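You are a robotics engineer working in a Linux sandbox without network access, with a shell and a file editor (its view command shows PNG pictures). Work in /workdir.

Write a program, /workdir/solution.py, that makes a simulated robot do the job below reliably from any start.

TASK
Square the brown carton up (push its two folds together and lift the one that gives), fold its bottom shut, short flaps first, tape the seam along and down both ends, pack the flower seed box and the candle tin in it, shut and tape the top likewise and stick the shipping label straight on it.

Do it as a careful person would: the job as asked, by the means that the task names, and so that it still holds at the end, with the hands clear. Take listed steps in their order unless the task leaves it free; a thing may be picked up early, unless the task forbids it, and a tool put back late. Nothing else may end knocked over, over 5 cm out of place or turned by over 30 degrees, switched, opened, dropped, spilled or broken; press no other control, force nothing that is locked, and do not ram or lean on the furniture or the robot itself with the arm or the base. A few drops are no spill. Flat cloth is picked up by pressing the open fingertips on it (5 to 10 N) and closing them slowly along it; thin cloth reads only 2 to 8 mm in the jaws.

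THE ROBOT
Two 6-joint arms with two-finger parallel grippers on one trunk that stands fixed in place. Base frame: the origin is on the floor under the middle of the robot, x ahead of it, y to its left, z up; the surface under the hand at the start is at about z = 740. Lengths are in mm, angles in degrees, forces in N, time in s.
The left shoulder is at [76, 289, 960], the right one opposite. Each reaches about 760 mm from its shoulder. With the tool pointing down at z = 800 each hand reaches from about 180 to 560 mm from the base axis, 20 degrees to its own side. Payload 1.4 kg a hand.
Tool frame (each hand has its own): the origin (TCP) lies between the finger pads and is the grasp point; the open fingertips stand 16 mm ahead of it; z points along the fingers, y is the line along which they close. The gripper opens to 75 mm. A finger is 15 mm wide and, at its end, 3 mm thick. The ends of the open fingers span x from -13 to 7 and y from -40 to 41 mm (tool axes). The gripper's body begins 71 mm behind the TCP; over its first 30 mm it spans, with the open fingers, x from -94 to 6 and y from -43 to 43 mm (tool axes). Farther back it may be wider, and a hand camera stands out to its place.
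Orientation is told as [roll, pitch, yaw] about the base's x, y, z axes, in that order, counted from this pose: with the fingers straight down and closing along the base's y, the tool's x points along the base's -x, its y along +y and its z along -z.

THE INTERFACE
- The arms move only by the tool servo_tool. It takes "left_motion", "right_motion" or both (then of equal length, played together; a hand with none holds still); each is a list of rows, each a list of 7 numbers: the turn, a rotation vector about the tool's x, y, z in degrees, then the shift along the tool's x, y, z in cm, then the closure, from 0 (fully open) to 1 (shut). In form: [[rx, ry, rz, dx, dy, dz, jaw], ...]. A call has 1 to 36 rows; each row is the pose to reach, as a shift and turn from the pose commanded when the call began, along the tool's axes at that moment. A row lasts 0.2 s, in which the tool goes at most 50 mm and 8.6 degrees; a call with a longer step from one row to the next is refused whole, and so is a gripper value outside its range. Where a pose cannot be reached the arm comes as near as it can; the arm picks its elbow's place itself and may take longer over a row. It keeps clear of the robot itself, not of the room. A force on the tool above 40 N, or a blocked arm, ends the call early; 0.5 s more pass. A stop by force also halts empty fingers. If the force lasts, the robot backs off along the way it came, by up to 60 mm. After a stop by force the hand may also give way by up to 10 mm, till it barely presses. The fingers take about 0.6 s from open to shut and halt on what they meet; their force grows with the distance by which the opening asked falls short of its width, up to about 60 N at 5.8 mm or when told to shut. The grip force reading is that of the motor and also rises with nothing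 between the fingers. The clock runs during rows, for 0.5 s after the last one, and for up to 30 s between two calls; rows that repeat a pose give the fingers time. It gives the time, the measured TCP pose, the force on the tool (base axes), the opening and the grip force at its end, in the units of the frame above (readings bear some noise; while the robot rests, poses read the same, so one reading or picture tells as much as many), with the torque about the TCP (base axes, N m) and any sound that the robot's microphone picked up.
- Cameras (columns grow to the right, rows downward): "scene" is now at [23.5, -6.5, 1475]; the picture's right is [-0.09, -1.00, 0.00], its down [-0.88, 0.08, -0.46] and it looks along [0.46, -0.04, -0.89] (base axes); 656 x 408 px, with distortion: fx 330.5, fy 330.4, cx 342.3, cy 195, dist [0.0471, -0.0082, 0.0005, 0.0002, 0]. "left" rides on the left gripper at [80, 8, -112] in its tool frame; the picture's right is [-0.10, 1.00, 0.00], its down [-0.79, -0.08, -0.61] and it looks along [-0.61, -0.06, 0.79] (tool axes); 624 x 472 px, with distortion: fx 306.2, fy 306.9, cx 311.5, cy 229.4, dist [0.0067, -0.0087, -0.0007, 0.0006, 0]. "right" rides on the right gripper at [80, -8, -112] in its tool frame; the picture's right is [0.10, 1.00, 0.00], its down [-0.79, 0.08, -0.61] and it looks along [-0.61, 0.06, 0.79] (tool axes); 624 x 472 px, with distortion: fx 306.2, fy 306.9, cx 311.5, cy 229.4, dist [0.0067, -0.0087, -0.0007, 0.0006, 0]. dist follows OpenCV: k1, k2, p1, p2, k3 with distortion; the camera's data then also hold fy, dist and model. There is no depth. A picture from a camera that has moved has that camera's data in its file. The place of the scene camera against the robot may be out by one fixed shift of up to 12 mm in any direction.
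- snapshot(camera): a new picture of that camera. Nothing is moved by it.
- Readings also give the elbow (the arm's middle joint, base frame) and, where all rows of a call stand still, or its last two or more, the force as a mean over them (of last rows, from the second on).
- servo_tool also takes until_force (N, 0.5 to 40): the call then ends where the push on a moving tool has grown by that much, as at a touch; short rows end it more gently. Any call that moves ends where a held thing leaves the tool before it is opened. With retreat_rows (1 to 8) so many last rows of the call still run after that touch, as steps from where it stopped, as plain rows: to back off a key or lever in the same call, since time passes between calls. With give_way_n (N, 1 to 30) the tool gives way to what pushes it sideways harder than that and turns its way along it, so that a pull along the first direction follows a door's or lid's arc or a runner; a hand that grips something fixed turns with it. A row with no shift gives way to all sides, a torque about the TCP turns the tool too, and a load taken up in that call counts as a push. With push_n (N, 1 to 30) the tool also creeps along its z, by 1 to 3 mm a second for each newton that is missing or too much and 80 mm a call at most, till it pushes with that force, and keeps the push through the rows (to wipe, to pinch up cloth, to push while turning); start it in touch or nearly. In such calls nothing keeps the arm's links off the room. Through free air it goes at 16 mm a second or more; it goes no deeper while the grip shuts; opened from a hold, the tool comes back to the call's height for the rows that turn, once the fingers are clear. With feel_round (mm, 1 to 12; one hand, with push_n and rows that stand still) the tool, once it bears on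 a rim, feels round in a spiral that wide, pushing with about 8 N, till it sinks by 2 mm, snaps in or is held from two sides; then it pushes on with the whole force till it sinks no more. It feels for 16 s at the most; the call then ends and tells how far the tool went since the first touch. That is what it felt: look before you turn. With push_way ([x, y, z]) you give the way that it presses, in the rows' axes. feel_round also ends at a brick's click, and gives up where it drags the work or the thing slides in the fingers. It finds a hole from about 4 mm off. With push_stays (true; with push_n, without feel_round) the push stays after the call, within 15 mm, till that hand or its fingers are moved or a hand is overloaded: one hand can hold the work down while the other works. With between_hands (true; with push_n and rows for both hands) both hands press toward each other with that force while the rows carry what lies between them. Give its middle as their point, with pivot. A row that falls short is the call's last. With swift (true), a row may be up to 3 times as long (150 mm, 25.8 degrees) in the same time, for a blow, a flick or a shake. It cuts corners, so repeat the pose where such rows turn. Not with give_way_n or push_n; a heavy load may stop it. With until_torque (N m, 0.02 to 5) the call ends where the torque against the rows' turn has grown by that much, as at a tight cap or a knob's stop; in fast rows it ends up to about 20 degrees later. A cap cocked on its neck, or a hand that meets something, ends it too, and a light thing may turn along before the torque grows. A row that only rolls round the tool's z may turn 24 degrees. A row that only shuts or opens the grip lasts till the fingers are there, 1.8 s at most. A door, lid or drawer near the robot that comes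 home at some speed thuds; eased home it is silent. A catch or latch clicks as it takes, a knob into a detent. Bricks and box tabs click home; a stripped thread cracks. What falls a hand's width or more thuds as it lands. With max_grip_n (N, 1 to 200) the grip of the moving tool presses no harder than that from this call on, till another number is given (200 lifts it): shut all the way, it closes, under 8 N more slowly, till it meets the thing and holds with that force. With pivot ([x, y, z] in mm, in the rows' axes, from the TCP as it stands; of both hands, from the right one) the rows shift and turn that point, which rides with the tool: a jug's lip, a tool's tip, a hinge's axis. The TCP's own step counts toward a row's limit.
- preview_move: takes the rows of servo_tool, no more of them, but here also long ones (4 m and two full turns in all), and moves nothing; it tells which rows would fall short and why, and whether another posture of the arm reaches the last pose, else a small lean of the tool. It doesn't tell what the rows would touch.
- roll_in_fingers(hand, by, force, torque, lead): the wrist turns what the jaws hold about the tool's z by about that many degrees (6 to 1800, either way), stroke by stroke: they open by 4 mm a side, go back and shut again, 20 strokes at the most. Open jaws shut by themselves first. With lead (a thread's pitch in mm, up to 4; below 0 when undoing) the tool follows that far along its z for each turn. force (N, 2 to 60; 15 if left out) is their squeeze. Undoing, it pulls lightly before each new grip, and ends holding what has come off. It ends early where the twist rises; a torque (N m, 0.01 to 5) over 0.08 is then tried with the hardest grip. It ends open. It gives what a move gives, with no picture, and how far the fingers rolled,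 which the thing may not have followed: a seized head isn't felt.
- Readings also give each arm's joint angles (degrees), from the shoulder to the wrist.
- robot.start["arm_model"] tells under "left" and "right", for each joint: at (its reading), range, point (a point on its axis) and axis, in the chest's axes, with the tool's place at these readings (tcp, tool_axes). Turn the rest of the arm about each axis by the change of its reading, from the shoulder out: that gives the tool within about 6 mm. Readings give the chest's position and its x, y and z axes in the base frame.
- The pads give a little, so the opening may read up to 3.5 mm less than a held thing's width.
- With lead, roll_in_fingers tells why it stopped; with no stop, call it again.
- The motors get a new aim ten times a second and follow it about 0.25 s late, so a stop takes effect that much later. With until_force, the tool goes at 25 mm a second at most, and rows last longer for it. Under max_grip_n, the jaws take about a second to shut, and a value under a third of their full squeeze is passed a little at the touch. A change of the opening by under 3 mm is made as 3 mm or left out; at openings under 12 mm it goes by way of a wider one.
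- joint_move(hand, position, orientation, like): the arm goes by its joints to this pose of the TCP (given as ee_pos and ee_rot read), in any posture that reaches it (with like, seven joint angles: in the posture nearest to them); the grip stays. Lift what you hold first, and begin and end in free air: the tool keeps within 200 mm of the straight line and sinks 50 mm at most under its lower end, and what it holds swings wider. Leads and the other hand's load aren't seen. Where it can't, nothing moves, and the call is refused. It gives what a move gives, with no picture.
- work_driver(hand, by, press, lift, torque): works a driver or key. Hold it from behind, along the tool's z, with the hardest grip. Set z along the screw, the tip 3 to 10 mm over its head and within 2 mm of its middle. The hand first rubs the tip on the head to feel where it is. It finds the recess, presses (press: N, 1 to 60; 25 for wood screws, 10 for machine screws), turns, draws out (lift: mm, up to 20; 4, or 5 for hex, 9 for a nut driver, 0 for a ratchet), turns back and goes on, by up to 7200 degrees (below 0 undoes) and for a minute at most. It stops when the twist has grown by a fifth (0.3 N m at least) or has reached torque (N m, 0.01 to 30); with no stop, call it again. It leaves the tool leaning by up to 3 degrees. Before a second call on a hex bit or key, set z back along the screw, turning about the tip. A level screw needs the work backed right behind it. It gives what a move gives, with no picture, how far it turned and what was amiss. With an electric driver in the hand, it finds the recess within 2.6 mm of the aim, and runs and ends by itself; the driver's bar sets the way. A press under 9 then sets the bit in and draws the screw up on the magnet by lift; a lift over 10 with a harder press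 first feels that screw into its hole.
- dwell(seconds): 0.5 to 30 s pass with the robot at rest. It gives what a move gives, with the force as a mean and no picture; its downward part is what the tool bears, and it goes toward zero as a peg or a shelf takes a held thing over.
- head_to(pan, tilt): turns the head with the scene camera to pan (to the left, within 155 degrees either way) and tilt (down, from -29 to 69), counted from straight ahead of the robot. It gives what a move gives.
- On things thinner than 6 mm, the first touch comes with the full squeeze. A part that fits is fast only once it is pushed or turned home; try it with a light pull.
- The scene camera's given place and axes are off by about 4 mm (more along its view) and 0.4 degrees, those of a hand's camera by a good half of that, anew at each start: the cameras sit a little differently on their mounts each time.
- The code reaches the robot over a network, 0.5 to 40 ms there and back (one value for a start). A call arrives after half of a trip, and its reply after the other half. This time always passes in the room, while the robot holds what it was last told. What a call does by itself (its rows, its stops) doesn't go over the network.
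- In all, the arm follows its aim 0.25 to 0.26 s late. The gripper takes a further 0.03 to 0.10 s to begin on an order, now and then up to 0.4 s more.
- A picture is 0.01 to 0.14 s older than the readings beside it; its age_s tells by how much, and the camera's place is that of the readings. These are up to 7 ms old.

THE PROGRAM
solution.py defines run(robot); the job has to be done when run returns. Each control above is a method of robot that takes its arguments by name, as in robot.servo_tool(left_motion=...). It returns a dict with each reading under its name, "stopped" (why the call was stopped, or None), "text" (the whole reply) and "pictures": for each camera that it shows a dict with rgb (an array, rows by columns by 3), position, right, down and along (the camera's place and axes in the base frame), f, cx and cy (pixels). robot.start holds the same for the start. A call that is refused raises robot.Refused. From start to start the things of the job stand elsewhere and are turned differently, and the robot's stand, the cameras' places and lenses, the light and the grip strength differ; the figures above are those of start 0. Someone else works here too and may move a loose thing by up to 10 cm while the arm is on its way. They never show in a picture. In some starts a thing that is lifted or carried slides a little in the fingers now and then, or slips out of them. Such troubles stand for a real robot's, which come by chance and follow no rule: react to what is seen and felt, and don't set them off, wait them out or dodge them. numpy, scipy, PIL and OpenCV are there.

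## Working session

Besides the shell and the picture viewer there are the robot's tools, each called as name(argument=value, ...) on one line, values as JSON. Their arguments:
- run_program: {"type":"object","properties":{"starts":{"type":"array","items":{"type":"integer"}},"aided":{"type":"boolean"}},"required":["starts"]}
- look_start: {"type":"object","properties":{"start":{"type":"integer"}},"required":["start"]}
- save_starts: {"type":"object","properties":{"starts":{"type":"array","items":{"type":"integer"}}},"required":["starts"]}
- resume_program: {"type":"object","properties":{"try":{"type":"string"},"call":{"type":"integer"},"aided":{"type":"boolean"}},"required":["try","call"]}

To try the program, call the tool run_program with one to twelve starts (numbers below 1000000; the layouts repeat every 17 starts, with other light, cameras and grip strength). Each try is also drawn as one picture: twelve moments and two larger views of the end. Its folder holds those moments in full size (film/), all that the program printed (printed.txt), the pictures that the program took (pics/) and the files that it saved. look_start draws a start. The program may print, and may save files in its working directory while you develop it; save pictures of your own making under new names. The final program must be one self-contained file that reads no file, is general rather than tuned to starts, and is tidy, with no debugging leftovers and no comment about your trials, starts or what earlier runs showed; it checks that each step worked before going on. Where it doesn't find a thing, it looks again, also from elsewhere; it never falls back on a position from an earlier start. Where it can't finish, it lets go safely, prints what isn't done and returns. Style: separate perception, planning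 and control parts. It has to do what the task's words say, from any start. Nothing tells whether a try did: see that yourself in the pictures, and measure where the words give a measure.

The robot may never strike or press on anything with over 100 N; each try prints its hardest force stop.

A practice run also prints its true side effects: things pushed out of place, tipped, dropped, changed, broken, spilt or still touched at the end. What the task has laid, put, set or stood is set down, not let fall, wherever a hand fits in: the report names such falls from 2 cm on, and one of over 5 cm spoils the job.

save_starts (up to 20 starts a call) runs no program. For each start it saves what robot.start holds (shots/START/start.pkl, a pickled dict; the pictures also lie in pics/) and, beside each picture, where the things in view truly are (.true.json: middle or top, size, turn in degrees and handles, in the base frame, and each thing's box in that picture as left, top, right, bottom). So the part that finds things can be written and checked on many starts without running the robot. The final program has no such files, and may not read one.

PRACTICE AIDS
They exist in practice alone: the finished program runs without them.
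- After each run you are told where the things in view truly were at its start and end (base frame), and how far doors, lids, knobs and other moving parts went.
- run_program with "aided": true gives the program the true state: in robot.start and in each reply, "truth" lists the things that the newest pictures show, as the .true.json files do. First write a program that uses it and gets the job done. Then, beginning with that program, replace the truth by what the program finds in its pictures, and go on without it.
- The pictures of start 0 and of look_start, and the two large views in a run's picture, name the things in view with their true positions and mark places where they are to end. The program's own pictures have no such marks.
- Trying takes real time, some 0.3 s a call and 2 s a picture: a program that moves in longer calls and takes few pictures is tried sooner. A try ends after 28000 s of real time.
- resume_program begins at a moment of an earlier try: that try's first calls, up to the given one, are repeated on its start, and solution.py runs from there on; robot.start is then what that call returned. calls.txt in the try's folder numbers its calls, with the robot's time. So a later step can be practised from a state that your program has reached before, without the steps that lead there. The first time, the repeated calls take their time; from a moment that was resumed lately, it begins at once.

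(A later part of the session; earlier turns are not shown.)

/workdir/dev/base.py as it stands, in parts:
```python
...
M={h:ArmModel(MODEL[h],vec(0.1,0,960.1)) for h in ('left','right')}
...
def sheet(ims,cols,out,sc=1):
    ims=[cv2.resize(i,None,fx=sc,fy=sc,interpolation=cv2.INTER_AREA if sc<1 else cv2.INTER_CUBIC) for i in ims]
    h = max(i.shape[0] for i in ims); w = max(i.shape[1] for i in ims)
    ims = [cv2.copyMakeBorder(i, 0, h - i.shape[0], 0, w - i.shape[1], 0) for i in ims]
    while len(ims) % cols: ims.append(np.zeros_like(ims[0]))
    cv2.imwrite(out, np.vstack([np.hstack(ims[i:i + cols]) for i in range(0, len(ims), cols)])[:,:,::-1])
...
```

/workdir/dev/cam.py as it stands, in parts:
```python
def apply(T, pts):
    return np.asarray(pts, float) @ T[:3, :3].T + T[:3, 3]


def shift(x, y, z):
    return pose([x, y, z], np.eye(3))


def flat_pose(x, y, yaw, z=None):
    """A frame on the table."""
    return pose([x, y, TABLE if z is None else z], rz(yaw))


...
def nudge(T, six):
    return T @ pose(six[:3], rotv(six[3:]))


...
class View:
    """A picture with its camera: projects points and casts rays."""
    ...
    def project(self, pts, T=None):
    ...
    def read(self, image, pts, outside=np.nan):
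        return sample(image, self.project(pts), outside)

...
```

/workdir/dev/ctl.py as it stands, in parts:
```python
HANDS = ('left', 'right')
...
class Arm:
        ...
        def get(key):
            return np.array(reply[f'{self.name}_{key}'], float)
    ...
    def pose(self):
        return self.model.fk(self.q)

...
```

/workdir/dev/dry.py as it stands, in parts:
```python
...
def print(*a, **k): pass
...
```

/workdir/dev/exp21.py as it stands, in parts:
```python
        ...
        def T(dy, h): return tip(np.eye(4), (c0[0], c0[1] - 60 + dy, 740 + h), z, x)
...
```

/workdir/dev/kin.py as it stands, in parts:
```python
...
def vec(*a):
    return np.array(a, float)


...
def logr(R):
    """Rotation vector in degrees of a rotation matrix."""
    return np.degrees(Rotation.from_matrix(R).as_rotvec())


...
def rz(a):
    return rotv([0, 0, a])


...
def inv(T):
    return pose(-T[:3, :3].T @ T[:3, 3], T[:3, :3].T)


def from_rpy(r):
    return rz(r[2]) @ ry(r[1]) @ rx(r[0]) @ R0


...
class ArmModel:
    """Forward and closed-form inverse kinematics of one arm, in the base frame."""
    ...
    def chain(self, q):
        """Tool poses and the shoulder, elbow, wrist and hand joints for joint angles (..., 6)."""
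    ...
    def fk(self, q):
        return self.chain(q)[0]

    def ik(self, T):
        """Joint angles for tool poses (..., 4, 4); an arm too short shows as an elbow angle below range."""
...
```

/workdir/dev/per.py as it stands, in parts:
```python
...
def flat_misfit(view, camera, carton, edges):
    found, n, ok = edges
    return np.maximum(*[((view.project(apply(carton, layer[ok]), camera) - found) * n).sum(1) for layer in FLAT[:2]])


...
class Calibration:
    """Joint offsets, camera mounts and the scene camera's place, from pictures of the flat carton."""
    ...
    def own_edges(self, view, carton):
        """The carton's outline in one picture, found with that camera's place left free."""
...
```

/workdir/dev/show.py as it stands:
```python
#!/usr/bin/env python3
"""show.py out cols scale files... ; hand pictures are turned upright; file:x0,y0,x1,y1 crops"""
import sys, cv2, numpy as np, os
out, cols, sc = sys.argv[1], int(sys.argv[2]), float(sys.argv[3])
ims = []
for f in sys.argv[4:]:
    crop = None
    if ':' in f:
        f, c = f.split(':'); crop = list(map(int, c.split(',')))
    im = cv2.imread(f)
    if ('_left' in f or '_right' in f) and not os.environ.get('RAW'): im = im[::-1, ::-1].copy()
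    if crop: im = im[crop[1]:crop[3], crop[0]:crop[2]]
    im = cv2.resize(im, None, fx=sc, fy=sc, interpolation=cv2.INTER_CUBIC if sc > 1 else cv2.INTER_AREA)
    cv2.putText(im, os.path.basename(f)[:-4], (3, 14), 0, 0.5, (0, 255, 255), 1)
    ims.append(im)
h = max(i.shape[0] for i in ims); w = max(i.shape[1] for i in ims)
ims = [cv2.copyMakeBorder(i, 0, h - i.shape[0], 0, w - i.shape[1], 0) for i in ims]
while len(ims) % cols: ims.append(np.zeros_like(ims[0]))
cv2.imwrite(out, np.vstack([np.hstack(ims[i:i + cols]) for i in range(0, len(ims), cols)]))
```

```bash
cd /workdir; ls runs | tail -45 | tr '\n' ' '; ls runs/007_start5 runs/007_start5/pics | head -60 | tr '\n' ' '; cat tmp/an7.py; cat dev/exp4.py; ls shots/3 shots/3/pics; python3 -c "
import json
d=json.load(open([__import__('glob').glob('shots/3/pics/*scene*.true.json')][0][0]))
print(json.dumps(d)[:2500])"
```

```text
016_start15 017_start15 018_start15 019_start15 020_start15 021_start15 022_start15 023_start15 024_start15 025_start15 026_start15 027_start15 028_start15 029_start15 030_start15 031_start15 032_start15 033_start15 034_start15 035_start15 036_start15 037_start15 038_start15 039_start15 040_start15 041_start15 042_start15 043_start15 044_start15 045_start15 046_start15 047_start15 048_start15 049_start15 050_start15 051_start15 052_start15 053_start15 054_start15 055_start15 056_start15 057_start15 058_start15 059_start15 060_start15 runs/007_start5: calls.txt film film.png log.pkl pics printed.txt solution.py  runs/007_start5/pics: 000_left.json 000_left.png 000_right.json 000_right.png 000_scene.json 000_scene.png 003_scene.json 003_scene.png 005_right.json 005_right.png 008_right.json 008_right.png 010_right.json 010_right.png 012_right.json 012_right.png 014_right.json 014_right.png 017_right.json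 017_right.png 019_right.json 019_right.png 023_left.json 023_left.png 025_left.json 025_left.png 028_left.json 028_left.png 030_left.json 030_left.png 032_left.json 032_left.png 034_left.json 034_left.png 037_left.json 037_left.png exec(open('/workdir/dev/base.py').read())
import time
for s in (0,1,3,5,6,9,10,14,15):
    log,r,th=pickle.load(open(f'/workdir/runs/007_start{s}/log.pkl','rb'))
    t=time.time()
    sv=View(r['pictures']['scene']); sv.name='scene'
    C=find_flat_carton(sv)
    views=[sv]
    for l in log:
        v=View(l['pic']); v.name=h=l['h']; v.tool=pose(l['last'][h+'_ee_pos'],from_rpy(l['last'][h+'_ee_rot'])); views.append(v)
    cal=Calibration(M); C2,mis=cal.fit(views,C)
    tr=vec(*th['brown carton']['centre'][:2],th['brown carton']['yaw'])
    np.set_printoptions(precision=1)
    print(s,'err0',vec(*C[:2,3],yaw_of(C))-tr,'err',vec(*C2[:2,3],yaw_of(C2))-tr,'mis',np.max(mis).round(1),np.mean(mis).round(2),'t',round(time.time()-t,1))
    print('    L',cal.x[:6],cal.x[6:9],'R',cal.x[12:18],cal.x[18:21],'S',cal.x[24:30])
def run(robot):
    g = devrig(robot)
    log = []
    g.move(left=P(230, 400, 990, 0, -5, 20), right=P(200, -520, 990, 0, -5, -50))
    robot.head_to(pan=-14, tilt=54)
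    r = robot.snapshot(camera='scene')
    th = {t['name']: t for t in robot.start['truth'] + r['truth']}
    ci = th['brown carton inside']
    C = pose(ci['top'], rz(ci['yaw']))
    c = (C @ [75, 44, -72, 1])[:3]
    rng = np.random.default_rng(1)
    for h in ('right', 'left'):
        park = g.arm[h].goal
        n = 0
        while n < 7:
            R = from_rpy([rng.uniform(-35, 35), rng.uniform(-30, 15), rng.uniform(-80, 80)])
            look = R @ unit([-0.3, 0, 0.95])
            cam = c + rng.uniform(-30, 30, 3) * [1, 1, 0] + [0, 60 if h == 'left' else 0, 0] - look * rng.uniform(260, 400)
            T = pose(cam - R @ vec(80, 0, -112), R)
            if T[2, 3] < 880 or T[0, 3] > 540 or g.arm[h].room(line(g.arm[h].goal, T)).min() < 5: continue
            if n == 6 and g.arm[h].room(line(T, park)).min() < 3: continue
            g.move(**{h: T})
            s = robot.snapshot(camera=h)
            th.update({t['name']: t for t in s['truth']})
            log.append(dict(h=h, last=g.reply, pic=s['pictures'][h]))
            n += 1
        g.move(**{h: park})
    pickle.dump((log, r, th), open('log.pkl', 'wb'))
shots/3:
pics
start.pkl

shots/3/pics:
000_left.json
000_left.png
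000_left.true.json
000_right.json
000_right.png
000_right.true.json
000_scene.json
000_scene.png
000_scene.true.json
{"time_s": 0.0, "things": [{"name": "brown carton", "centre": [471.0, -235.0, 742.0], "size": [220.0, 101.0, 4.0], "yaw": -85.0, "tilt": 0, "foot_top_z": [740.0, 743.0]}, {"name": "flower seed box", "centre": [350.0, -44.0, 760.0], "size": [85.0, 42.0, 40.0], "yaw": -15.0, "tilt": 0, "foot_top_z": [740.0, 780.0], "box": [251, 231, 281, 277]}, {"name": "brown carton inside", "top": [427.0, -239.0, 818.0], "size": [208.0, 138.0], "yaw": -85.0}, {"name": "candle tin", "centre": [468.0, 21.0, 761.0], "size": [55.0, 55.0, 42.0], "yaw": -20.0, "tilt": 0, "foot_top_z": [740.0, 782.0], "box": [202, 212, 233, 241]}, {"name": "shipping label", "centre": [577.0, -19.0, 815.0], "size": [76.0, 114.0, 0.0], "yaw": -89.0, "tilt": 0, "foot_top_z": [814.0, 816.0], "box": [186, 150, 235, 198]}, {"name": "brown carton left bottom flap", "centre": [383.0, -208.0, 748.0], "handles": [[356.0, -234.0, 749.0]], "moves": "turns", "axis": [0.09, -1.0, 0.03], "pivot": [421.0, -204.0, 748.0], "now": 0.0, "shut_open": [90.0, 0.0], "box": [290, 184, 355, 239]}, {"name": "brown carton front bottom flap", "centre": [383.0, -243.0, 742.0], "handles": [[350.0, -210.0, 742.0]], "moves": "turns", "axis": [-0.09, 1.0, 0.0], "pivot": [421.0, -240.0, 742.0], "now": 0.0, "shut_open": [90.0, 0.0], "box": [291, 185, 379, 241]}, {"name": "spare tape roll", "centre": [385.0, 305.0, 764.0], "size": [98.0, 98.0, 48.0], "yaw": -90.0, "tilt": 0, "foot_top_z": [740.0, 788.0], "box": [53, 302, 127, 362]}, {"name": "brown carton left wall", "centre": [468.0, -200.0, 748.0], "moves": "turns", "axis": [-1.0, -0.09, 0.0], "pivot": [475.0, -275.0, 749.0], "now": 2.0, "shut_open": [90.0, 0.0], "box": [268, 164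, 338, 216]}, {"name": "brown carton back bottom flap", "centre": [396.0, -392.0, 751.0], "handles": [[370.0, -430.0, 751.0]], "moves": "turns", "axis": [0.09, -1.0, 0.0], "pivot": [434.0, -389.0, 751.0], "now": 0.0, "shut_open": [90.0, 0.0], "box": [340, 144, 422, 205]}, {"name": "brown carton back wall", "centre": [485.0, -384.0, 751.0], "moves": "turns", "axis": [-1.0, -0.09, 0.0], "pivot": [494.0, -494.0, 749.0], "now": 178.0, "shut_open": [90.0, 0.0], "box": [320, 121, 403, 185]}, {"name": "brown carton left top flap", "centre": [553.0, -192.0, 748.0], "handles": [[582.0, -190.0, 748.0]], "moves": "turns", "axis": [-0.09, 1.0, -0.03], "pivot": [514.0, -196.0, 748.0], "now": 0.0, "shut_open": [90.0, 0.0], "box": [254, 145, 309, 189]}, {"name": "brown carton front top flap", "centre": [560.0, -227.0, 74
```

```bash
cd /workdir; python3 - <<'E'
exec(open('dev/base.py').read())
ims=[]
for s in (0,1,3,5,6,9,10,14,15):
    log,sc,tr=pickle.load(open(f'runs/007_start{s}/log.pkl','rb'))
    p=sc['pictures']['scene'] if 'pictures' in sc else sc
    ims.append(p['rgb'])
sheet(ims,3,'tmp/a.png',0.9)
E
```

```text
(no output)
```

View /workdir/tmp/a.png

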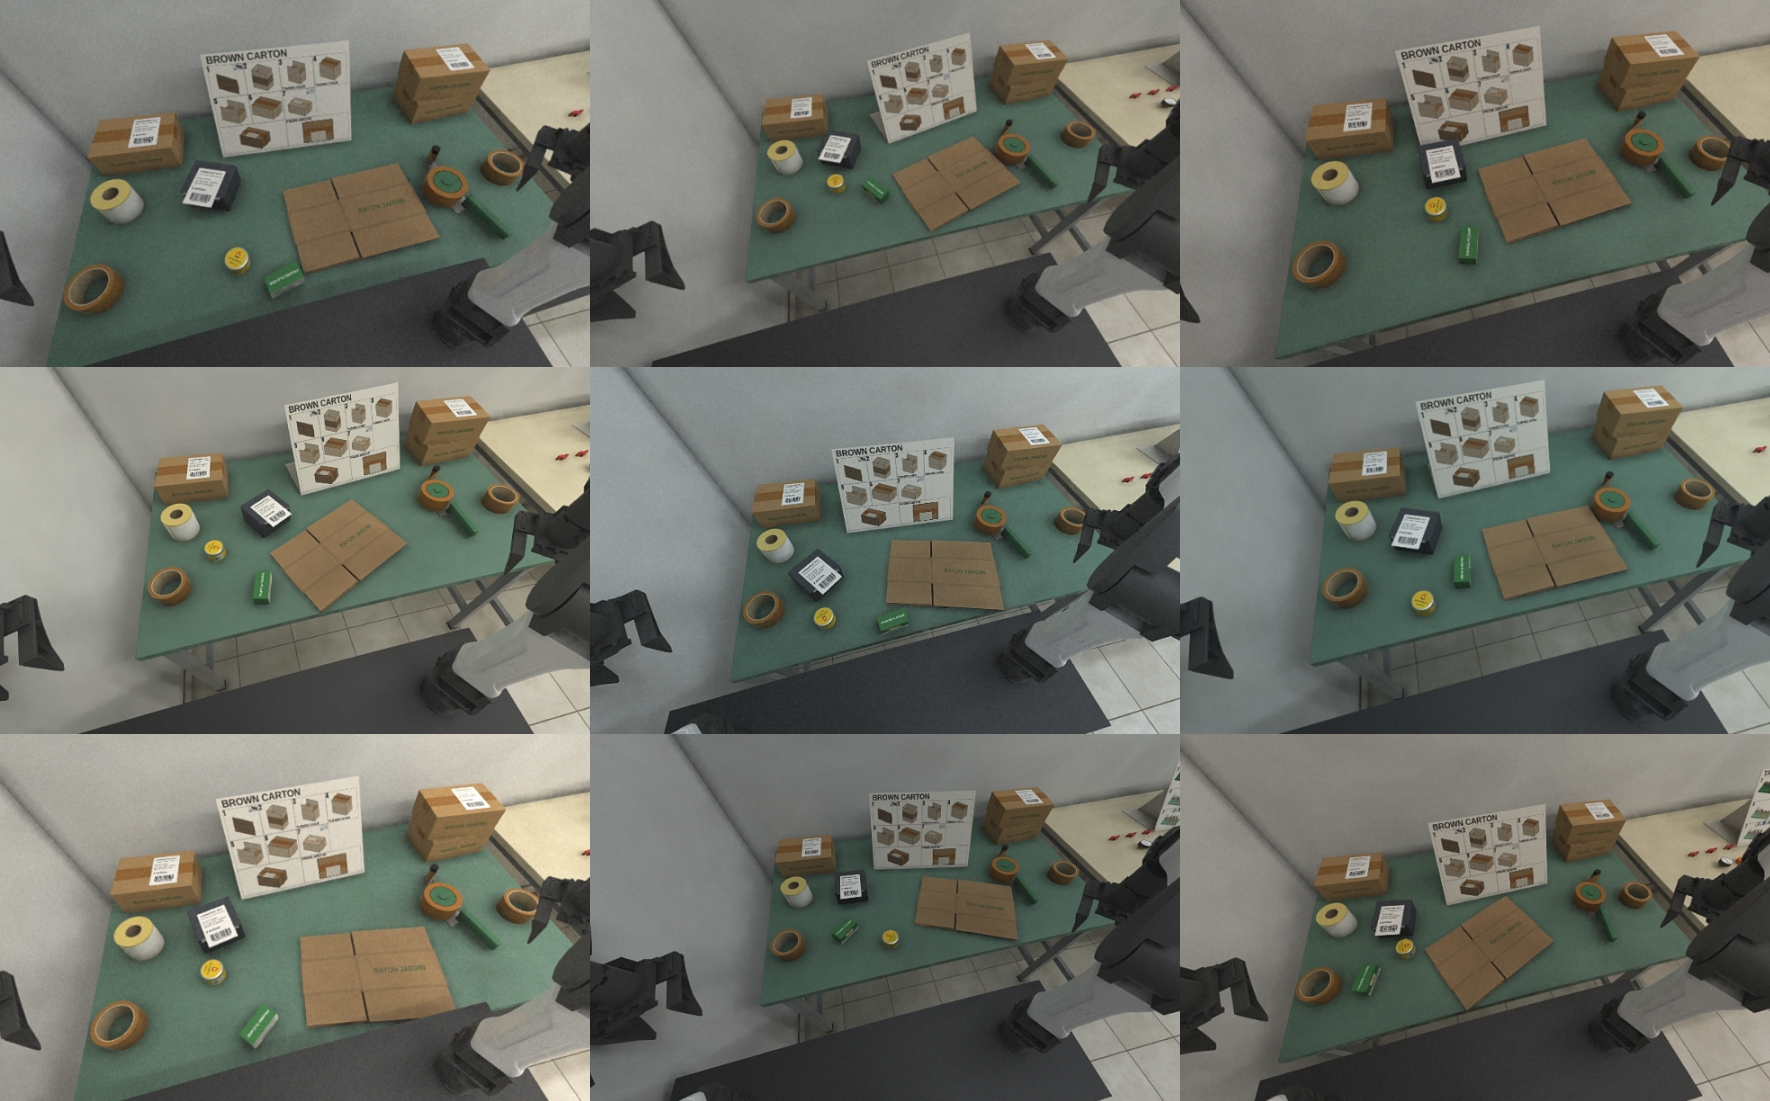

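```bash
cd /workdir; nproc; cat > tmp/an9.py <<'E'
exec(open('/workdir/dev/base.py').read())
# per view PnP with the true carton; then offsets+mount fit to the poses, print residual poses
out={}
for s in (0,1,3,5,6,9,10,14,15):
    log,r,th=pickle.load(open(f'/workdir/runs/007_start{s}/log.pkl','rb'))
    C=flat_pose(*th['brown carton']['centre'][:2],th['brown carton']['yaw'])
    cal=Calibration(M); rows=[]
    for l in log:
        v=View(l['pic']); v.name=h=l['h']; v.tool=pose(l['last'][h+'_ee_pos'],from_rpy(l['last'][h+'_ee_rot']))
        e=cal.own_edges(v,C)
        f=lambda y:np.r_[flat_misfit(v,nudge(v.told,y),C,e),y/[30,30,30,6,6,6]]
        o=least_squares(f,np.zeros(6),loss='cauchy',f_scale=1)
        res=flat_misfit(v,nudge(v.told,o.x),C,e)
        mount=inv(v.tool)@v.told
        rows.append((h,o.x,np.median(np.abs(res)),len(res),mount[:3,3],l['pic'].get('age_s'),M[h].ik(v.tool)))
    if s in (1,5,10):
        print(s)
        for r_ in rows: print(r_[0][0],r_[1].round(1),round(r_[2],2),r_[3],r_[4].round(1),r_[5],r_[6].round())
E
python3 tmp/an9.py
```

```text
2
1
r [ 4.   2.  -6.5  0.  -0.5 -3.2] 0.11 65 [  79.5   -7.8 -112.4] 0.044 [ -0.  19.  99.  44.  87. -82.]
r [ -4.4  -8.  -13.1  -1.3   1.3  -4.4] 0.18 88 [  79.7   -7.5 -112.4] 0.031 [-42.  31.  81.  74.  53. -63.]
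r [ 2.2 -2.8 -5.  -0.5  0.1 -3.8] 0.16 75 [  79.6   -7.7 -112.4] 0.027 [-12.  40.  69.  69.  73. -74.]
r [ -2.7   0.2 -12.   -0.9   0.2  -2.9] 0.13 68 [  79.4   -7.8 -112.7] 0.046 [  4.  -7. 123.  37.  97. -65.]
r [ 3.1 -3.1 -5.8 -1.6  0.  -2. ] 0.1 79 [  79.8   -7.7 -112.3] 0.042 [ 13.  27.  77.  73. 109. -26.]
r [ 3.7 -2.  -4.8 -0.9 -0.3 -3.2] 0.15 73 [  79.7   -7.6 -112.4] 0.051 [ -2.  37.  67.  71.  90. -62.]
r [-9.8 -2.4 -6.  -1.9  3.  -1.5] 0.1 70 [  79.8   -7.8 -112.2] 0.05 [-13.  11.  95.  56.  82.  37.]
l [ 3.7  2.  -1.5  1.3  4.  -0.1] 0.14 64 [  78.8    7.9 -111.5] 0.049 [54. 51. 45. 50. 94. 62.]
l [ 5.3 -1.1  8.  -0.6  2.9  0.7] 0.11 66 [  79.     7.7 -111.5] 0.045 [ 68.  64.  29.  59. 118. 103.]
l [ 8.7 -0.9 -3.4  1.9  3.5 -0.5] 0.25 86 [  79.     7.6 -111.4] 0.038 [55. 34. 82. 25. 93. 52.]
l [ 6.5 -6.4  1.2  1.6  6.4  0.6] 0.12 62 [  78.9    7.9 -111.4] 0.033 [44. 60. 23. 65. 81. 69.]
l [-2.1  5.9  4.1  0.   2.3 -0.6] 0.12 61 [  79.1    7.8 -111.8] 0.052 [ 63.  56.  47.  43. 112.  94.]
l [  5.6  -7.3 -11.1   3.    1.7  -1.9] 0.26 101 [  78.8    7.9 -111.6] 0.027 [55. 59. 32. 60. 93.  1.]
l [  4.9 -12.5 -10.6   2.7   0.7  -1.4] 0.18 89 [  78.8    7.8 -111.3] 0.022 [ 68.  61.  27.  66. 114.  -7.]
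5
r [-2.5  0.1  5.7  0.6  1.7 -3.1] 0.11 62 [  79.3   -8.  -112.4] 0.05 [ 12.  23.  94.  44.  91. -69.]
r [-4.2 -5.3  2.3  0.1  2.4 -3.3] 0.16 85 [  79.6   -7.5 -112.2] 0.052 [-31.  19.  99.  58.  52. -48.]
r [-6.2 -0.9  5.3  0.5  2.1 -2.9] 0.21 73 [  79.5   -7.8 -112. ] 0.041 [ -1.  38.  72.  64.  73. -62.]
r [-12.9   0.4   2.1   0.5   3.   -3. ] 0.16 69 [  79.7   -7.7 -112.3] 0.041 [ 21.   0. 116.  40. 104. -49.]
r [-4.5  2.7  6.1  0.7  1.7 -3.3] 0.13 76 [  79.7   -8.2 -112.5] 0.05 [ 24.  39.  58.  83. 109. -14.]
r [-1.3  1.   6.4  0.6  1.7 -3.2] 0.33 71 [  79.6   -7.9 -112.4] 0.049 [ 10.  42.  58.  74.  91. -51.]
r [-8.5 -3.4  5.7 -0.2  2.3 -3.1] 0.13 72 [  79.6   -7.8 -112.5] 0.052 [ 2. 11. 96. 54. 87. 51.]
l [-4.   9.6 -8.5  0.7 -2.1 -1.6] 0.16 62 [  78.8    7.8 -111.6] 0.023 [36. 68. 18. 75. 74. 85.]
l [ 8.9  0.8 -1.   1.   1.3 -0. ] 0.18 64 [  78.7    7.8 -111.5] 0.044 [39. 54. 52. 47. 75. 88.]
l [ 1.3  2.  -7.4  0.2 -0.5 -1.2] 0.24 76 [  78.8    8.  -111.7] 0.021 [46. 34. 75. 38. 90. 55.]
l [ 2.3  4.2 -6.5  1.3 -0.1 -1.1] 0.07 65 [  78.7    7.7 -111.7] 0.053 [ 62.  38.  76.  35. 115.  97.]
l [ -4.7   8.3 -10.7  -0.3  -2.3  -1.9] 0.13 67 [  78.8    8.2 -111.7] 0.042 [41. 61. 23. 74. 78. 74.]
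l [ 2.6  1.5 -9.5 -0.1 -0.6 -1.3] 0.22 96 [  78.7    8.1 -111.3] 0.039 [ 47.  21. 100.  19.  88.  45.]
l [ 1.3 -2.2 -6.7 -0.8 -0.8 -1.1] 0.24 88 [  78.6    8.  -111.8] 0.038 [46. 58. 38. 57. 85. 25.]
10
r [ 6.2  8.   5.   1.2 -3.3 -0.4] 0.13 59 [  79.8   -8.2 -112.5] 0.089 [ 19. -16. 136.  42.  93. -63.]
r [-1.3 -2.3 -5.8  1.8 -0.9 -1.1] 0.21 74 [  79.8   -7.7 -112.5] 0.075 [-59.  -1. 123.  75.  57. -83.]
r [ 5.   3.6  4.7  1.4 -2.5 -1. ] 0.19 67 [  79.7   -7.9 -112.4] 0.102 [ -5.  -1. 125.  52.  73. -66.]
r [ 4.5  1.4  8.5  0.6 -3.1 -1.7] 0.19 61 [  79.3   -7.8 -112.2] 0.074 [  3.  28.  95.  72.  77. -51.]
r [-5.2  1.9  9.1 -1.6 -1.5 -0.7] 0.15 80 [  79.9   -8.  -112.2] 0.103 [-17.  -6. 107.  80.  75.  12.]
r [ 4.1  2.4  2.  -1.1 -3.5 -0. ] 0.15 65 [  79.6   -8.  -112.6] 0.08 [ 44. -38. 141.  59. 112. -27.]
r [12.4 -1.2  7.4 -2.2 -3.7 -0.7] 0.18 74 [  79.8   -7.6 -112.3] 0.097 [ 28.   5.  98.  79. 100.  -3.]
l [ 2.6  0.7 12.2 -0.1  3.7  2.1] 0.13 78 [  78.9    7.8 -111.5] 0.082 [61. 35. 65. 63. 89. 95.]
l [ 8.3 -0.8 -5.8  3.3  1.6 -1.2] 0.26 103 [  78.8    7.9 -111.5] 0.09 [47. 16. 97. 41. 69. 14.]
l [13.1 -5.1 -5.5  4.5  1.4 -3. ] 0.24 84 [  79.1    8.2 -111.7] 0.083 [47. 62. 32. 77. 63.  3.]
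l [ 4.7  1.1 13.6 -0.9  3.1  1.5] 0.11 62 [  79.     8.2 -111.6] 0.102 [ 52.  27.  92.  39.  79. 100.]
l [3.9 4.  5.6 1.8 3.7 1.5] 0.11 75 [  79.     8.2 -111.8] 0.095 [54. 26. 86. 49. 83. 69.]
l [ 7.4  1.5 14.6 -1.   3.   1.9] 0.13 62 [  79.1    7.8 -111.3] 0.078 [ 56.  24. 103.  23.  84. 104.]
l [ 9.2 -0.9  7.   1.9  3.   2.8] 0.12 72 [  78.6    8.  -111.4] 0.095 [ 68.  13. 105.  30. 102.  74.]
```

```bash
cd /workdir; cat > tmp/an10.py <<'E'
exec(open('/workdir/dev/base.py').read())
D=[]
for s in (0,1,3,5,6,9,10,14,15):
    log,r,th=pickle.load(open(f'/workdir/runs/007_start{s}/log.pkl','rb'))
    C=flat_pose(*th['brown carton']['centre'][:2],th['brown carton']['yaw'])
    cal=Calibration(M); prev={h:M[h].ik(pose(r[h+'_ee_pos'],from_rpy(r[h+'_ee_rot']))) for h in HANDS} if 'left_ee_pos' in r else dict(left=np.zeros(6),right=np.zeros(6))
    for l in log:
        v=View(l['pic']); v.name=h=l['h']; v.tool=pose(l['last'][h+'_ee_pos'],from_rpy(l['last'][h+'_ee_rot']))
        e=cal.own_edges(v,C)
        f=lambda y:np.r_[flat_misfit(v,nudge(v.told,y),C,e),y/[30,30,30,6,6,6]]
        o=least_squares(f,np.zeros(6),loss='cauchy',f_scale=1)
        cam=nudge(v.told,o.x); q=M[h].ik(v.tool)
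        dq=M[h].ik(cam@inv(v.told)@v.tool)-q
        D.append(dict(s=s,h=h,q=q,dq=dq,mv=q-prev[h],cam=cam,mount=inv(v.tool)@v.told,H=o.jac.T@o.jac,F=l['last'][h+'_force'],Tq=l['last'][h+'_wrist_torque'])); prev[h]=q
pickle.dump(D,open('/workdir/tmp/D.pkl','wb'))
np.set_printoptions(precision=1)
for d in D:
    if (d['s'],d['h']) in ((5,'left'),(1,'left'),(1,'right'),(10,'right'),(10,'left')): print(d['s'],d['h'][0],d['dq'],'sum234',d['dq'][1:4].sum().round(1),'mv',d['mv'].round().astype(int),'q',d['q'].round().astype(int))
E
python3 tmp/an10.py
```

```text
1 r [-0.4 -3.3  4.  -3.1 -0.  -2.5] sum234 -2.3 mv [  0  19  99  44  87 -82] q [  0  19  99  44  87 -82]
1 r [-2.2 -2.9  4.3 -2.3 -0.5 -5.5] sum234 -0.8 mv [-42  13 -18  30 -34  19] q [-42  31  81  74  53 -63]
1 r [-0.6 -3.7  5.8 -4.2 -0.2 -3. ] sum234 -2.2 mv [ 30   8 -11  -4  20 -11] q [-12  40  69  69  73 -74]
1 r [-1.1 -3.3  1.2  0.2 -0.9 -3.6] sum234 -1.9 mv [ 16 -47  53 -32  24   9] q [  4  -7 123  37  97 -65]
1 r [ 0.7 -3.2  3.7 -2.4  0.2 -1.6] sum234 -1.9 mv [  9  34 -46  35  13  39] q [ 13  27  77  73 109 -26]
1 r [-0.1 -4.1  5.9 -4.1 -0.  -2.5] sum234 -2.4 mv [-15   9 -10  -2 -19 -36] q [ -2  37  67  71  90 -62]
1 r [-0.2 -3.   2.7 -2.2 -0.3 -2.9] sum234 -2.4 mv [-12 -26  28 -15  -8  99] q [-13  11  95  56  82  37]
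1 l [-0.5 -0.   0.   3.3  0.3  2.3] sum234 3.3 mv [54 51 45 50 94 62] q [54 51 45 50 94 62]
1 l [-0.5 -0.4  1.8  1.6 -0.   2.2] sum234 3.0 mv [ 14  13 -17  10  23  40] q [ 68  64  29  59 118 103]
1 l [-0.9 -0.5  1.9  1.7 -0.3  2. ] sum234 3.1 mv [-13 -31  53 -34 -25 -51] q [55 34 82 25 93 52]
1 l [ 0.  -0.3  2.5  3.5  0.9  2.6] sum234 5.7 mv [-11  26 -58  41 -12  17] q [44 60 23 65 81 69]
1 l [-0.7 -0.2 -0.4  2.  -0.4  1.9] sum234 1.3 mv [ 18  -4  24 -23  32  25] q [ 63  56  47  43 112  94]
1 l [-1.3 -2.7  6.1 -0.5 -0.3  1.5] sum234 2.9 mv [ -8   3 -15  17 -20 -93] q [55 59 32 60 93  1]
1 l [-1.4 -5.7 11.7 -3.7 -0.3  1.3] sum234 2.4 mv [13  2 -5  6 22 -8] q [ 68  61  27  66 114  -7]
5 l [-0.6 -2.7  3.2 -3.  -1.4  0.1] sum234 -2.5 mv [36 68 18 75 74 85] q [36 68 18 75 74 85]
5 l [-0.2 -2.   4.8 -1.5 -1.   0.3] sum234 1.3 mv [  3 -14  34 -28   1   4] q [39 54 52 47 75 88]
5 l [-0.  -2.1  2.8 -1.5 -0.9  0.7] sum234 -0.8 mv [  7 -20  22 -10  15 -33] q [46 34 75 38 90 55]
5 l [ 0.2 -1.7  2.6 -1.7 -1.2  0.6] sum234 -0.8 mv [17  4  2 -3 25 42] q [ 62  38  76  35 115  97]
5 l [-0.2 -3.3  3.5 -3.1 -0.9  0.5] sum234 -2.9 mv [-22  23 -53  39 -37 -23] q [41 61 23 74 78 74]
5 l [-0.2 -2.5  3.1 -1.5 -1.   0.6] sum234 -0.9 mv [  6 -40  77 -55   9 -29] q [ 47  21 100  19  88  45]
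5 l [-0.2 -4.7  8.6 -5.  -1.   0.4] sum234 -1.2 mv [ -1  37 -62  38  -2 -21] q [46 58 38 57 85 25]
10 r [ 3.1 -0.4  1.  -2.6  3.3  4.5] sum234 -2.0 mv [ 19 -16 136  42  93 -63] q [ 19 -16 136  42  93 -63]
10 r [-0.7 -0.5  0.9 -1.6  2.  -0.2] sum234 -1.1 mv [-77  16 -13  33 -36 -20] q [-59  -1 123  75  57 -83]
10 r [ 2.1 -1.2  1.7 -3.1  2.4  3.5] sum234 -2.6 mv [ 54   0   2 -24  16  17] q [ -5  -1 125  52  73 -66]
10 r [ 1.7 -1.1  2.4 -4.3  2.2  2.8] sum234 -2.9 mv [  8  29 -30  20   4  15] q [  3  28  95  72  77 -51]
10 r [-1.   0.7  0.2 -2.1  1.8 -0.3] sum234 -1.2 mv [-20 -34  12   8  -2  63] q [-17  -6 107  80  75  12]
10 r [ 1.6 -0.6  0.1 -1.4  2.3  2.7] sum234 -1.9 mv [ 61 -33  33 -21  36 -39] q [ 44 -38 141  59 112 -27]
10 r [ 2.3 -0.7  1.6 -3.   3.1  3.5] sum234 -2.1 mv [-16  43 -43  20 -12  24] q [ 28   5  98  79 100  -3]
10 l [-1.   2.2 -2.   4.  -0.1 -0.5] sum234 4.3 mv [61 35 65 63 89 95] q [61 35 65 63 89 95]
10 l [-1.5  1.3 -0.4  3.3 -0.6 -0.9] sum234 4.1 mv [-14 -19  32 -22 -19 -81] q [47 16 97 41 69 14]
10 l [-1.6  3.7 -3.3  5.6 -0.6 -1. ] sum234 6.0 mv [  0  47 -65  36  -7 -12] q [47 62 32 77 63  3]
10 l [-0.9  1.5 -0.2  2.4  0.3 -0.7] sum234 3.6 mv [  5 -35  60 -38  17  97] q [ 52  27  92  39  79 100]
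10 l [-1.1  2.1 -2.2  4.5 -0.2 -0.4] sum234 4.4 mv [  2  -1  -6   9   4 -31] q [54 26 86 49 83 69]
10 l [-1.1  1.5 -0.1  2.4 -0.  -1. ] sum234 3.8 mv [  2  -2  17 -25   1  36] q [ 56  24 103  23  84 104]
10 l [-1.3  1.9 -1.1  3.5 -0.9 -0.6] sum234 4.4 mv [ 11 -11   2   7  18 -30] q [ 68  13 105  30 102  74]
```

```bash
cd /workdir; cat > tmp/an11.py <<'E'
exec(open('/workdir/dev/base.py').read())
D=pickle.load(open('/workdir/tmp/D.pkl','rb'))
np.set_printoptions(precision=1)
def grav(m,q):
    T,j=m.chain(q); out=[]
    def com(q):
        T,j=m.chain(q); return 1.5*(j[0]+j[1])[2]/2+1.0*(j[1]+j[2])[2]/2+0.5*j[2][2]+0.4*j[3][2]+0.8*apply(T,(-35,0,-110))[2]
    return np.array([(com(q+0.01*e)-com(q))/0.01*57.3*9.81/1000 for e in np.eye(6)])
for d in D:
    d['g']=grav(M[d['h']],d['q'])
    cov=np.linalg.inv(d['H']/0.5**2)+np.diag([.4,.4,.4,.07,.07,.07])**2
    d['W']=np.linalg.cholesky(np.linalg.inv(cov)).T
def resid(ds,x,extra):
    out=[]
    for d in ds:
        q=d['q']+x[:6]; B=np.eye(4); e=x[15:]
        if extra=='gain': q=q+e*(d['q']-ArmModel.HOME)/50
        if extra=='lash': q=q+e*np.sign(d['mv'])
        if extra=='sag': q=q+e*d['g']/vec(1,4,4,1,.5,.3)
        if extra=='gsign': q=q+e*np.sign(d['g'].round(3))
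        if extra=='base': f=shift(*M[d['h']].foot); B=nudge(f,e*[3,3,3,.5,.5,.5])@inv(f)
        cam=nudge(B@M[d['h']].fk(q)@d['mount'],x[6:12])
        c=shift(450,-200,0); cam=c@pose([x[12],x[13],0],rz(x[14]))@inv(c)@cam
        E=inv(d['cam'])@cam
        out.append(d['W']@np.r_[E[:3,3],logr(E[:3,:3])])
    return out
S=np.array([2.5]*6+[2.3,2.3,5,.25,.25,.25,1,1,.3]+[1]*6)
for extra in (None,'gain','lash','sag','gsign','base'):
    tot=[];es=[]
    for s in (0,1,3,5,6,9,10,14,15):
        for h in HANDS:
            ds=[d for d in D if d['s']==s and d['h']==h]
            o=least_squares(lambda y:np.r_[np.concatenate(resid(ds,y*S,extra)),y],np.zeros(21)); tot.append(2*o.cost); es.append(o.x[15:])
    print(extra,np.round(tot).astype(int),'mean',np.mean(es,0),'sd',np.std(es,0))
E
python3 tmp/an11.py
```

```text
None [  38  138 1986  196  976  117 3137  143  104  192   79  179  187  250   79  132   45  194] mean [0. 0. 0. 0. 0. 0.] sd [0. 0. 0. 0. 0. 0.]
gain [  34   90 1474  140  903   74 2151   71   69  120   64   89   95  170   69   96   22  114] mean [-0.3  0.1  0.1 -0.2 -0.1 -0. ] sd [0.6 0.7 0.7 1.2 0.8 0.1]
lash [  30  103 1092  154  417   77 1423  102   74  152   68  105  141  221   54  103   30  109] mean [-0.1  0.  -0.  -0.1 -0.  -0.1] sd [0.1 0.1 0.2 0.3 0.2 0.1]
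sag [  36   95 1092  128  920   80 1545   84   94  123   68  108  118  177   77   90   26  105] mean [ 0.  -0.1 -0.5 -0.6  0.  -1.1] sd [0.  0.3 5.6 1.1 0.8 1. ]
gsign [  38  106 1946  158  972   83 3118  113  103  130   74  125  186  184   78  105   26  151] mean [-0.  -0.  -0.1 -0.   0.  -0.1] sd [0.  0.1 0.2 0.3 0.2 0.1]
base [  28  111 1837  118  929  103 3101  101   68  108   58  141  171  134   70   79   29   97] mean [-0.6 -0.4 -0.1  0.4 -0.2  0. ] sd [1.5 1.  1.1 0.7 1.8 0. ]
```

```bash
cd /workdir; cat > tmp/an12.py <<'E'
exec(open('/workdir/tmp/an11.py').read().split('for extra in')[0])
for s,h in ((1,'left'),(3,'left'),(5,'left'),(10,'right')):
    ds=[d for d in D if d['s']==s and d['h']==h]
    def rob(y):
        rs=resid(ds,y*S,None); return np.r_[np.concatenate([r*np.sqrt(15*np.log1p(r@r/15)/(r@r)) for r in rs]),y]
    o=least_squares(rob,least_squares(lambda y:np.r_[np.concatenate(resid(ds,y*S,None)),y],np.zeros(21)).x); x=o.x*S
    print(s,h,x[:15])
    for d,r in zip(ds,resid(ds,x,None)):
        # best single-joint explanation
        best=[]
        for j in range(6):
            f=lambda a:resid([d],x+np.eye(21)[j]*a,None)[0]
            oo=least_squares(lambda a:f(a[0]),[0.]); best.append((round(2*oo.cost),j+1,round(oo.x[0],1)))
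        print('  ',round(r@r),np.linalg.solve(d['W'],r),sorted(best)[:2],'g',d['g'][1:],'F',np.round(d['F']),M[h].fk(d['q'])[:3,3].round())
E
python3 tmp/an12.py; sed -n 20,38p runs/007_start5/calls.txt | cut -c1-150
```

```text
1 left [-1.1  0.1  0.6  2.2 -0.   2.4 -0.1 -3.2 -4.2  0.1  0.2  0.1  0.8  0.2 -0.7]
   11 [ 3.4 -0.9  2.   0.2 -0.3 -0.2] [(8, 1, np.float64(-0.1)), (8, 5, np.float64(0.1))] g [-13.   -6.1  -0.7  -0.    0. ] F [-2.  3. -0.] [ 391. -195.  948.]
   2 [-0.6  1.1  1.3  0.1  0.1 -0.1] [(1, 1, np.float64(0.0)), (1, 5, np.float64(-0.0))] g [-14.   -6.   -0.6   0.1   0. ] F [-1.  3. -1.] [ 334. -266.  913.]
   3 [-0.1  0.8 -0.1 -0.  -0.1  0. ] [(1, 2, np.float64(0.1)), (2, 3, np.float64(0.1))] g [-11.1  -6.1  -0.8  -0.    0. ] F [ 1. -2.  0.] [ 351. -164.  925.]
   1779 [-2.9 10.5 -0.6 -0.4 -2.3 -1.4] [(6, 3, np.float64(2.5)), (252, 2, np.float64(1.8))] g [-13.5  -5.8  -0.6  -0.1   0. ] F [-2.  2. -1.] [ 435. -162.  973.]
   886 [ 7.9 -5.1  3.7 -0.2  1.   1.2] [(13, 3, np.float64(-1.5)), (126, 2, np.float64(-1.2))] g [-13.6  -6.2  -0.7   0.1   0. ] F [ 1. -1.  1.] [ 369. -250.  912.]
   1 [ 0.  -0.2 -0.3 -0.   0.  -0. ] [(1, 1, np.float64(0.0)), (1, 2, np.float64(0.0))] g [-13.5  -5.9  -0.6   0.   -0. ] F [ 0. -1.  1.] [ 394. -162.  925.]
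   3 [-0.5  0.7  0.4  0.1  0.1  0.1] [(3, 1, np.float64(-0.0)), (3, 2, np.float64(-0.0))] g [-13.5  -5.7  -0.5   0.2  -0. ] F [ 1.  1. -0.] [ 332. -186.  943.]
3 left [ 0.8 -0.1  1.8 -3.2  1.4  1.6  0.1  2.6 -8.  -0.5 -0.1 -0.1 -1.5  0.6  0.7]
   3 [-1.7  0.3  0.   0.1  0.2  0.1] [(2, 1, np.float64(-0.0)), (3, 2, np.float64(-0.0))] g [-13.7  -6.1  -0.6  -0.1   0. ] F [-2.  3. -1.] [ 432. -191.  912.]
   3 [ 0.9  0.3 -0.1  0.  -0.2 -0. ] [(2, 1, np.float64(-0.0)), (2, 2, np.float64(0.0))] g [-12.1  -6.1  -0.7  -0.    0. ] F [ 2. -3.  1.] [ 377. -168.  943.]
   4 [-1.7  0.8 -0.3  0.1  0.1  0.1] [(1, 6, np.float64(0.2)), (3, 1, np.float64(-0.0))] g [-13.   -6.1  -0.6   0.1   0. ] F [-2.  4. -1.] [ 319. -241.  915.]
   31 [ 1.1  0.5  1.   0.1  0.3 -0.2] [(10, 1, np.float64(0.2)), (16, 6, np.float64(-0.3))] g [-10.1  -6.1  -0.8  -0.    0. ] F [ 1. -0. -0.] [ 334. -138.  928.]
   877 [ 9.3 -3.7  0.7  1.3  0.5  0.3] [(175, 3, np.float64(-1.5)), (278, 4, np.float64(-1.7))] g [-13.9  -5.8  -0.5  -0.    0. ] F [-1.  2. -1.] [ 394. -171.  898.]
   438 [ 3.5  5.2 -2.4 -0.9  0.2 -0.2] [(215, 2, np.float64(0.7)), (224, 1, np.float64(0.6))] g [-14.   -5.9  -0.6  -0.1   0. ] F [ 2. -1.  0.] [ 446. -141.  904.]
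   3 [ 0.2 -0.1  1.1  0.1 -0.  -0.1] [(2, 2, np.float64(-0.0)), (2, 3, np.float64(-0.0))] g [-12.5  -6.   -0.6  -0.1   0. ] F [-1.  1. -0.] [ 420. -134.  965.]
5 left [-0.4 -0.1  1.3 -2.  -1.3  0.4 -0.3  2.1 -9.8 -0.2  0.1  0.1 -0.5  1.  -0.2]
   733 [ 2.8 -4.1  1.9  0.2  1.6  0.7] [(30, 3, np.float64(-1.5)), (83, 4, np.float64(-1.9))] g [-13.9  -5.6  -0.4  -0.2   0. ] F [ 2. -2. -1.] [ 470. -108.  920.]
   1544 [-8.1  4.3 -6.7 -0.2 -1.8 -0.8] [(2, 3, np.float64(2.1)), (212, 4, np.float64(2.7))] g [-13.2  -6.   -0.6  -0.2   0. ] F [-0. -0.  0.] [ 461. -132.  902.]
   4 [ 0.8 -0.4 -0.3 -0.  -0.2 -0. ] [(2, 1, np.float64(-0.1)), (2, 5, np.float64(0.1))] g [-11.1  -6.1  -0.7  -0.    0. ] F [ 2. -2. -1.] [ 405. -106.  941.]
   11 [-1.6 -1.6 -1.5 -0.4  0.3 -0. ] [(5, 1, np.float64(0.1)), (6, 5, np.float64(-0.2))] g [-11.5  -6.   -0.7   0.1   0. ] F [-1.  3. -0.] [ 348. -180.  913.]
   1094 [ 4.4 -3.6  4.3  0.9  1.6  0.8] [(14, 3, np.float64(-1.9)), (196, 4, np.float64(-2.2))] g [-13.4  -5.6  -0.5  -0.1   0. ] F [ 1. -1.  0.] [ 437. -124.  955.]
   3 [ 0.3 -0.8  0.1  0.  -0.1  0. ] [(1, 1, np.float64(-0.1)), (2, 5, np.float64(0.1))] g [-9.3 -6.  -0.8 -0.1  0. ] F [ 1. -1. -1.] [366. -78. 925.]
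   10 [ 0.7  2.1  0.6  0.2  0.1 -0.1] [(6, 1, np.float64(0.1)), (7, 5, np.float64(-0.1))] g [-13.5  -5.9  -0.5  -0.1   0. ] F [-3.  3. -0.] [ 431. -127.  902.]
10 right [ 1.3  0.2  0.9 -2.7  2.2  2.4 -0.3  3.1  0.3 -0.2 -0.4 -0.2 -2.9 -0.6 -0.1]
   31 [-1.5 -2.6 -2.  -0.4  0.3 -0.2] [(8, 6, np.float64(0.5)), (21, 1, np.float64(-0.3))] g [-3.1 -5.6 -0.4  0.1 -0. ] F [0. 1. 2.] [ 307. -266.  913.]
   90 [-0.   3.2  4.1  0.6 -0.5  0.7] [(41, 6, np.float64(-0.7)), (78, 3, np.float64(-0.2))] g [-4.7 -4.7  0.4 -0.2  0. ] F [ 0.  2. -1.] [ 200. -423.  918.]
   9 [-2.3 -0.7 -1.7 -0.   0.2  0.2] [(7, 3, np.float64(0.1)), (7, 5, np.float64(-0.1))] g [-5.  -5.2 -0.1 -0.1  0. ] F [-0.  0. -0.] [ 314. -312.  892.]
   61 [-1.6  1.8 -2.   0.4  0.2  0.6] [(39, 4, np.float64(-0.3)), (51, 1, np.float64(0.2))] g [-9.  -4.7  0.4 -0.   0. ] F [-2. -0. -0.] [ 351. -278.  880.]
   88 [ 7.6 -3.2 -0.9 -0.3 -0.9 -0.2] [(68, 6, np.float64(-0.4)), (84, 3, np.float64(-0.1))] g [-4.4 -5.3  0.1 -0.1  0. ] F [0. 0. 0.] [ 262. -308. 1001.]
   8 [ 2.8  1.4  2.7  0.1 -0.2 -0.2] [(4, 5, np.float64(0.2)), (6, 1, np.float64(-0.1))] g [-0.3 -5.8 -0.3  0.2 -0. ] F [1. 0. 1.] [ 218. -258.  952.]
   4 [-3.7  2.4  0.6  0.3  0.5  0.2] [(4, 1, np.float64(0.0)), (4, 2, np.float64(-0.1))] g [-6.1 -5.3  0.1  0.1 -0. ] F [-1. -0.  0.] [ 290. -212.  991.]
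20 27.1 s snapshot
21 28.0 s servo_tool
22 28.0 s snapshot
23 29.7 s servo_tool
24 29.7 s snapshot
25 31.4 s servo_tool
26 31.4 s snapshot
27 32.9 s servo_tool
28 32.9 s snapshot
29 34.6 s servo_tool
30 34.6 s snapshot
31 36.2 s servo_tool
32 36.2 s snapshot
33 39.7 s servo_tool
```

```bash
cd /workdir; python3 dev/show.py tmp/a.png 3 0.8 runs/007_start5/pics/025_left.png runs/007_start5/pics/008_right.png runs/007_start10/pics/000_right.png; cat > tmp/t.py <<'E'
exec(open('/workdir/dev/base.py').read())
ims=[]
for s in (0,1,3,5):
    log,r,th=pickle.load(open(f'/workdir/runs/007_start{s}/log.pkl','rb'))
    for l in (log[1],log[8]):
        v=View(l['pic']); h=l['h']; tool=pose(l['last'][h+'_ee_pos'],from_rpy(l['last'][h+'_ee_rot']))
        for side in (-1,1):
            pts=[(x,side*y,z) for x,y,z in ((7,37.5,16),(7,40.5,16),(-4,37.5,16),(-4,40.5,16),(7,37.5,0),(7,37.5,-20))]
            p=v.project(apply(tool,pts)); c=np.round(p[0]).astype(int)
            im=cv2.resize(v.rgb[c[1]-20:c[1]+20,c[0]-20:c[0]+20],None,fx=5,fy=5,interpolation=cv2.INTER_CUBIC); im=np.clip(im*1.6,0,255).astype(np.uint8)
            for a in p: cv2.circle(im,tuple(np.round((a-c+20.5)*5).astype(int).tolist()),2,(255,0,0),-1)
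            ims.append(im[::-1,::-1].copy())
sheet(ims,8,'/workdir/tmp/b.png')
a=cv2.imread('/workdir/tmp/a.png');b=cv2.imread('/workdir/tmp/b.png');cv2.imwrite('/workdir/tmp/a.png',np.vstack([cv2.copyMakeBorder(a,0,0,0,b.shape[1]-a.shape[1],0),b]))
E
python3 tmp/t.py
```

```text
(no output)
```

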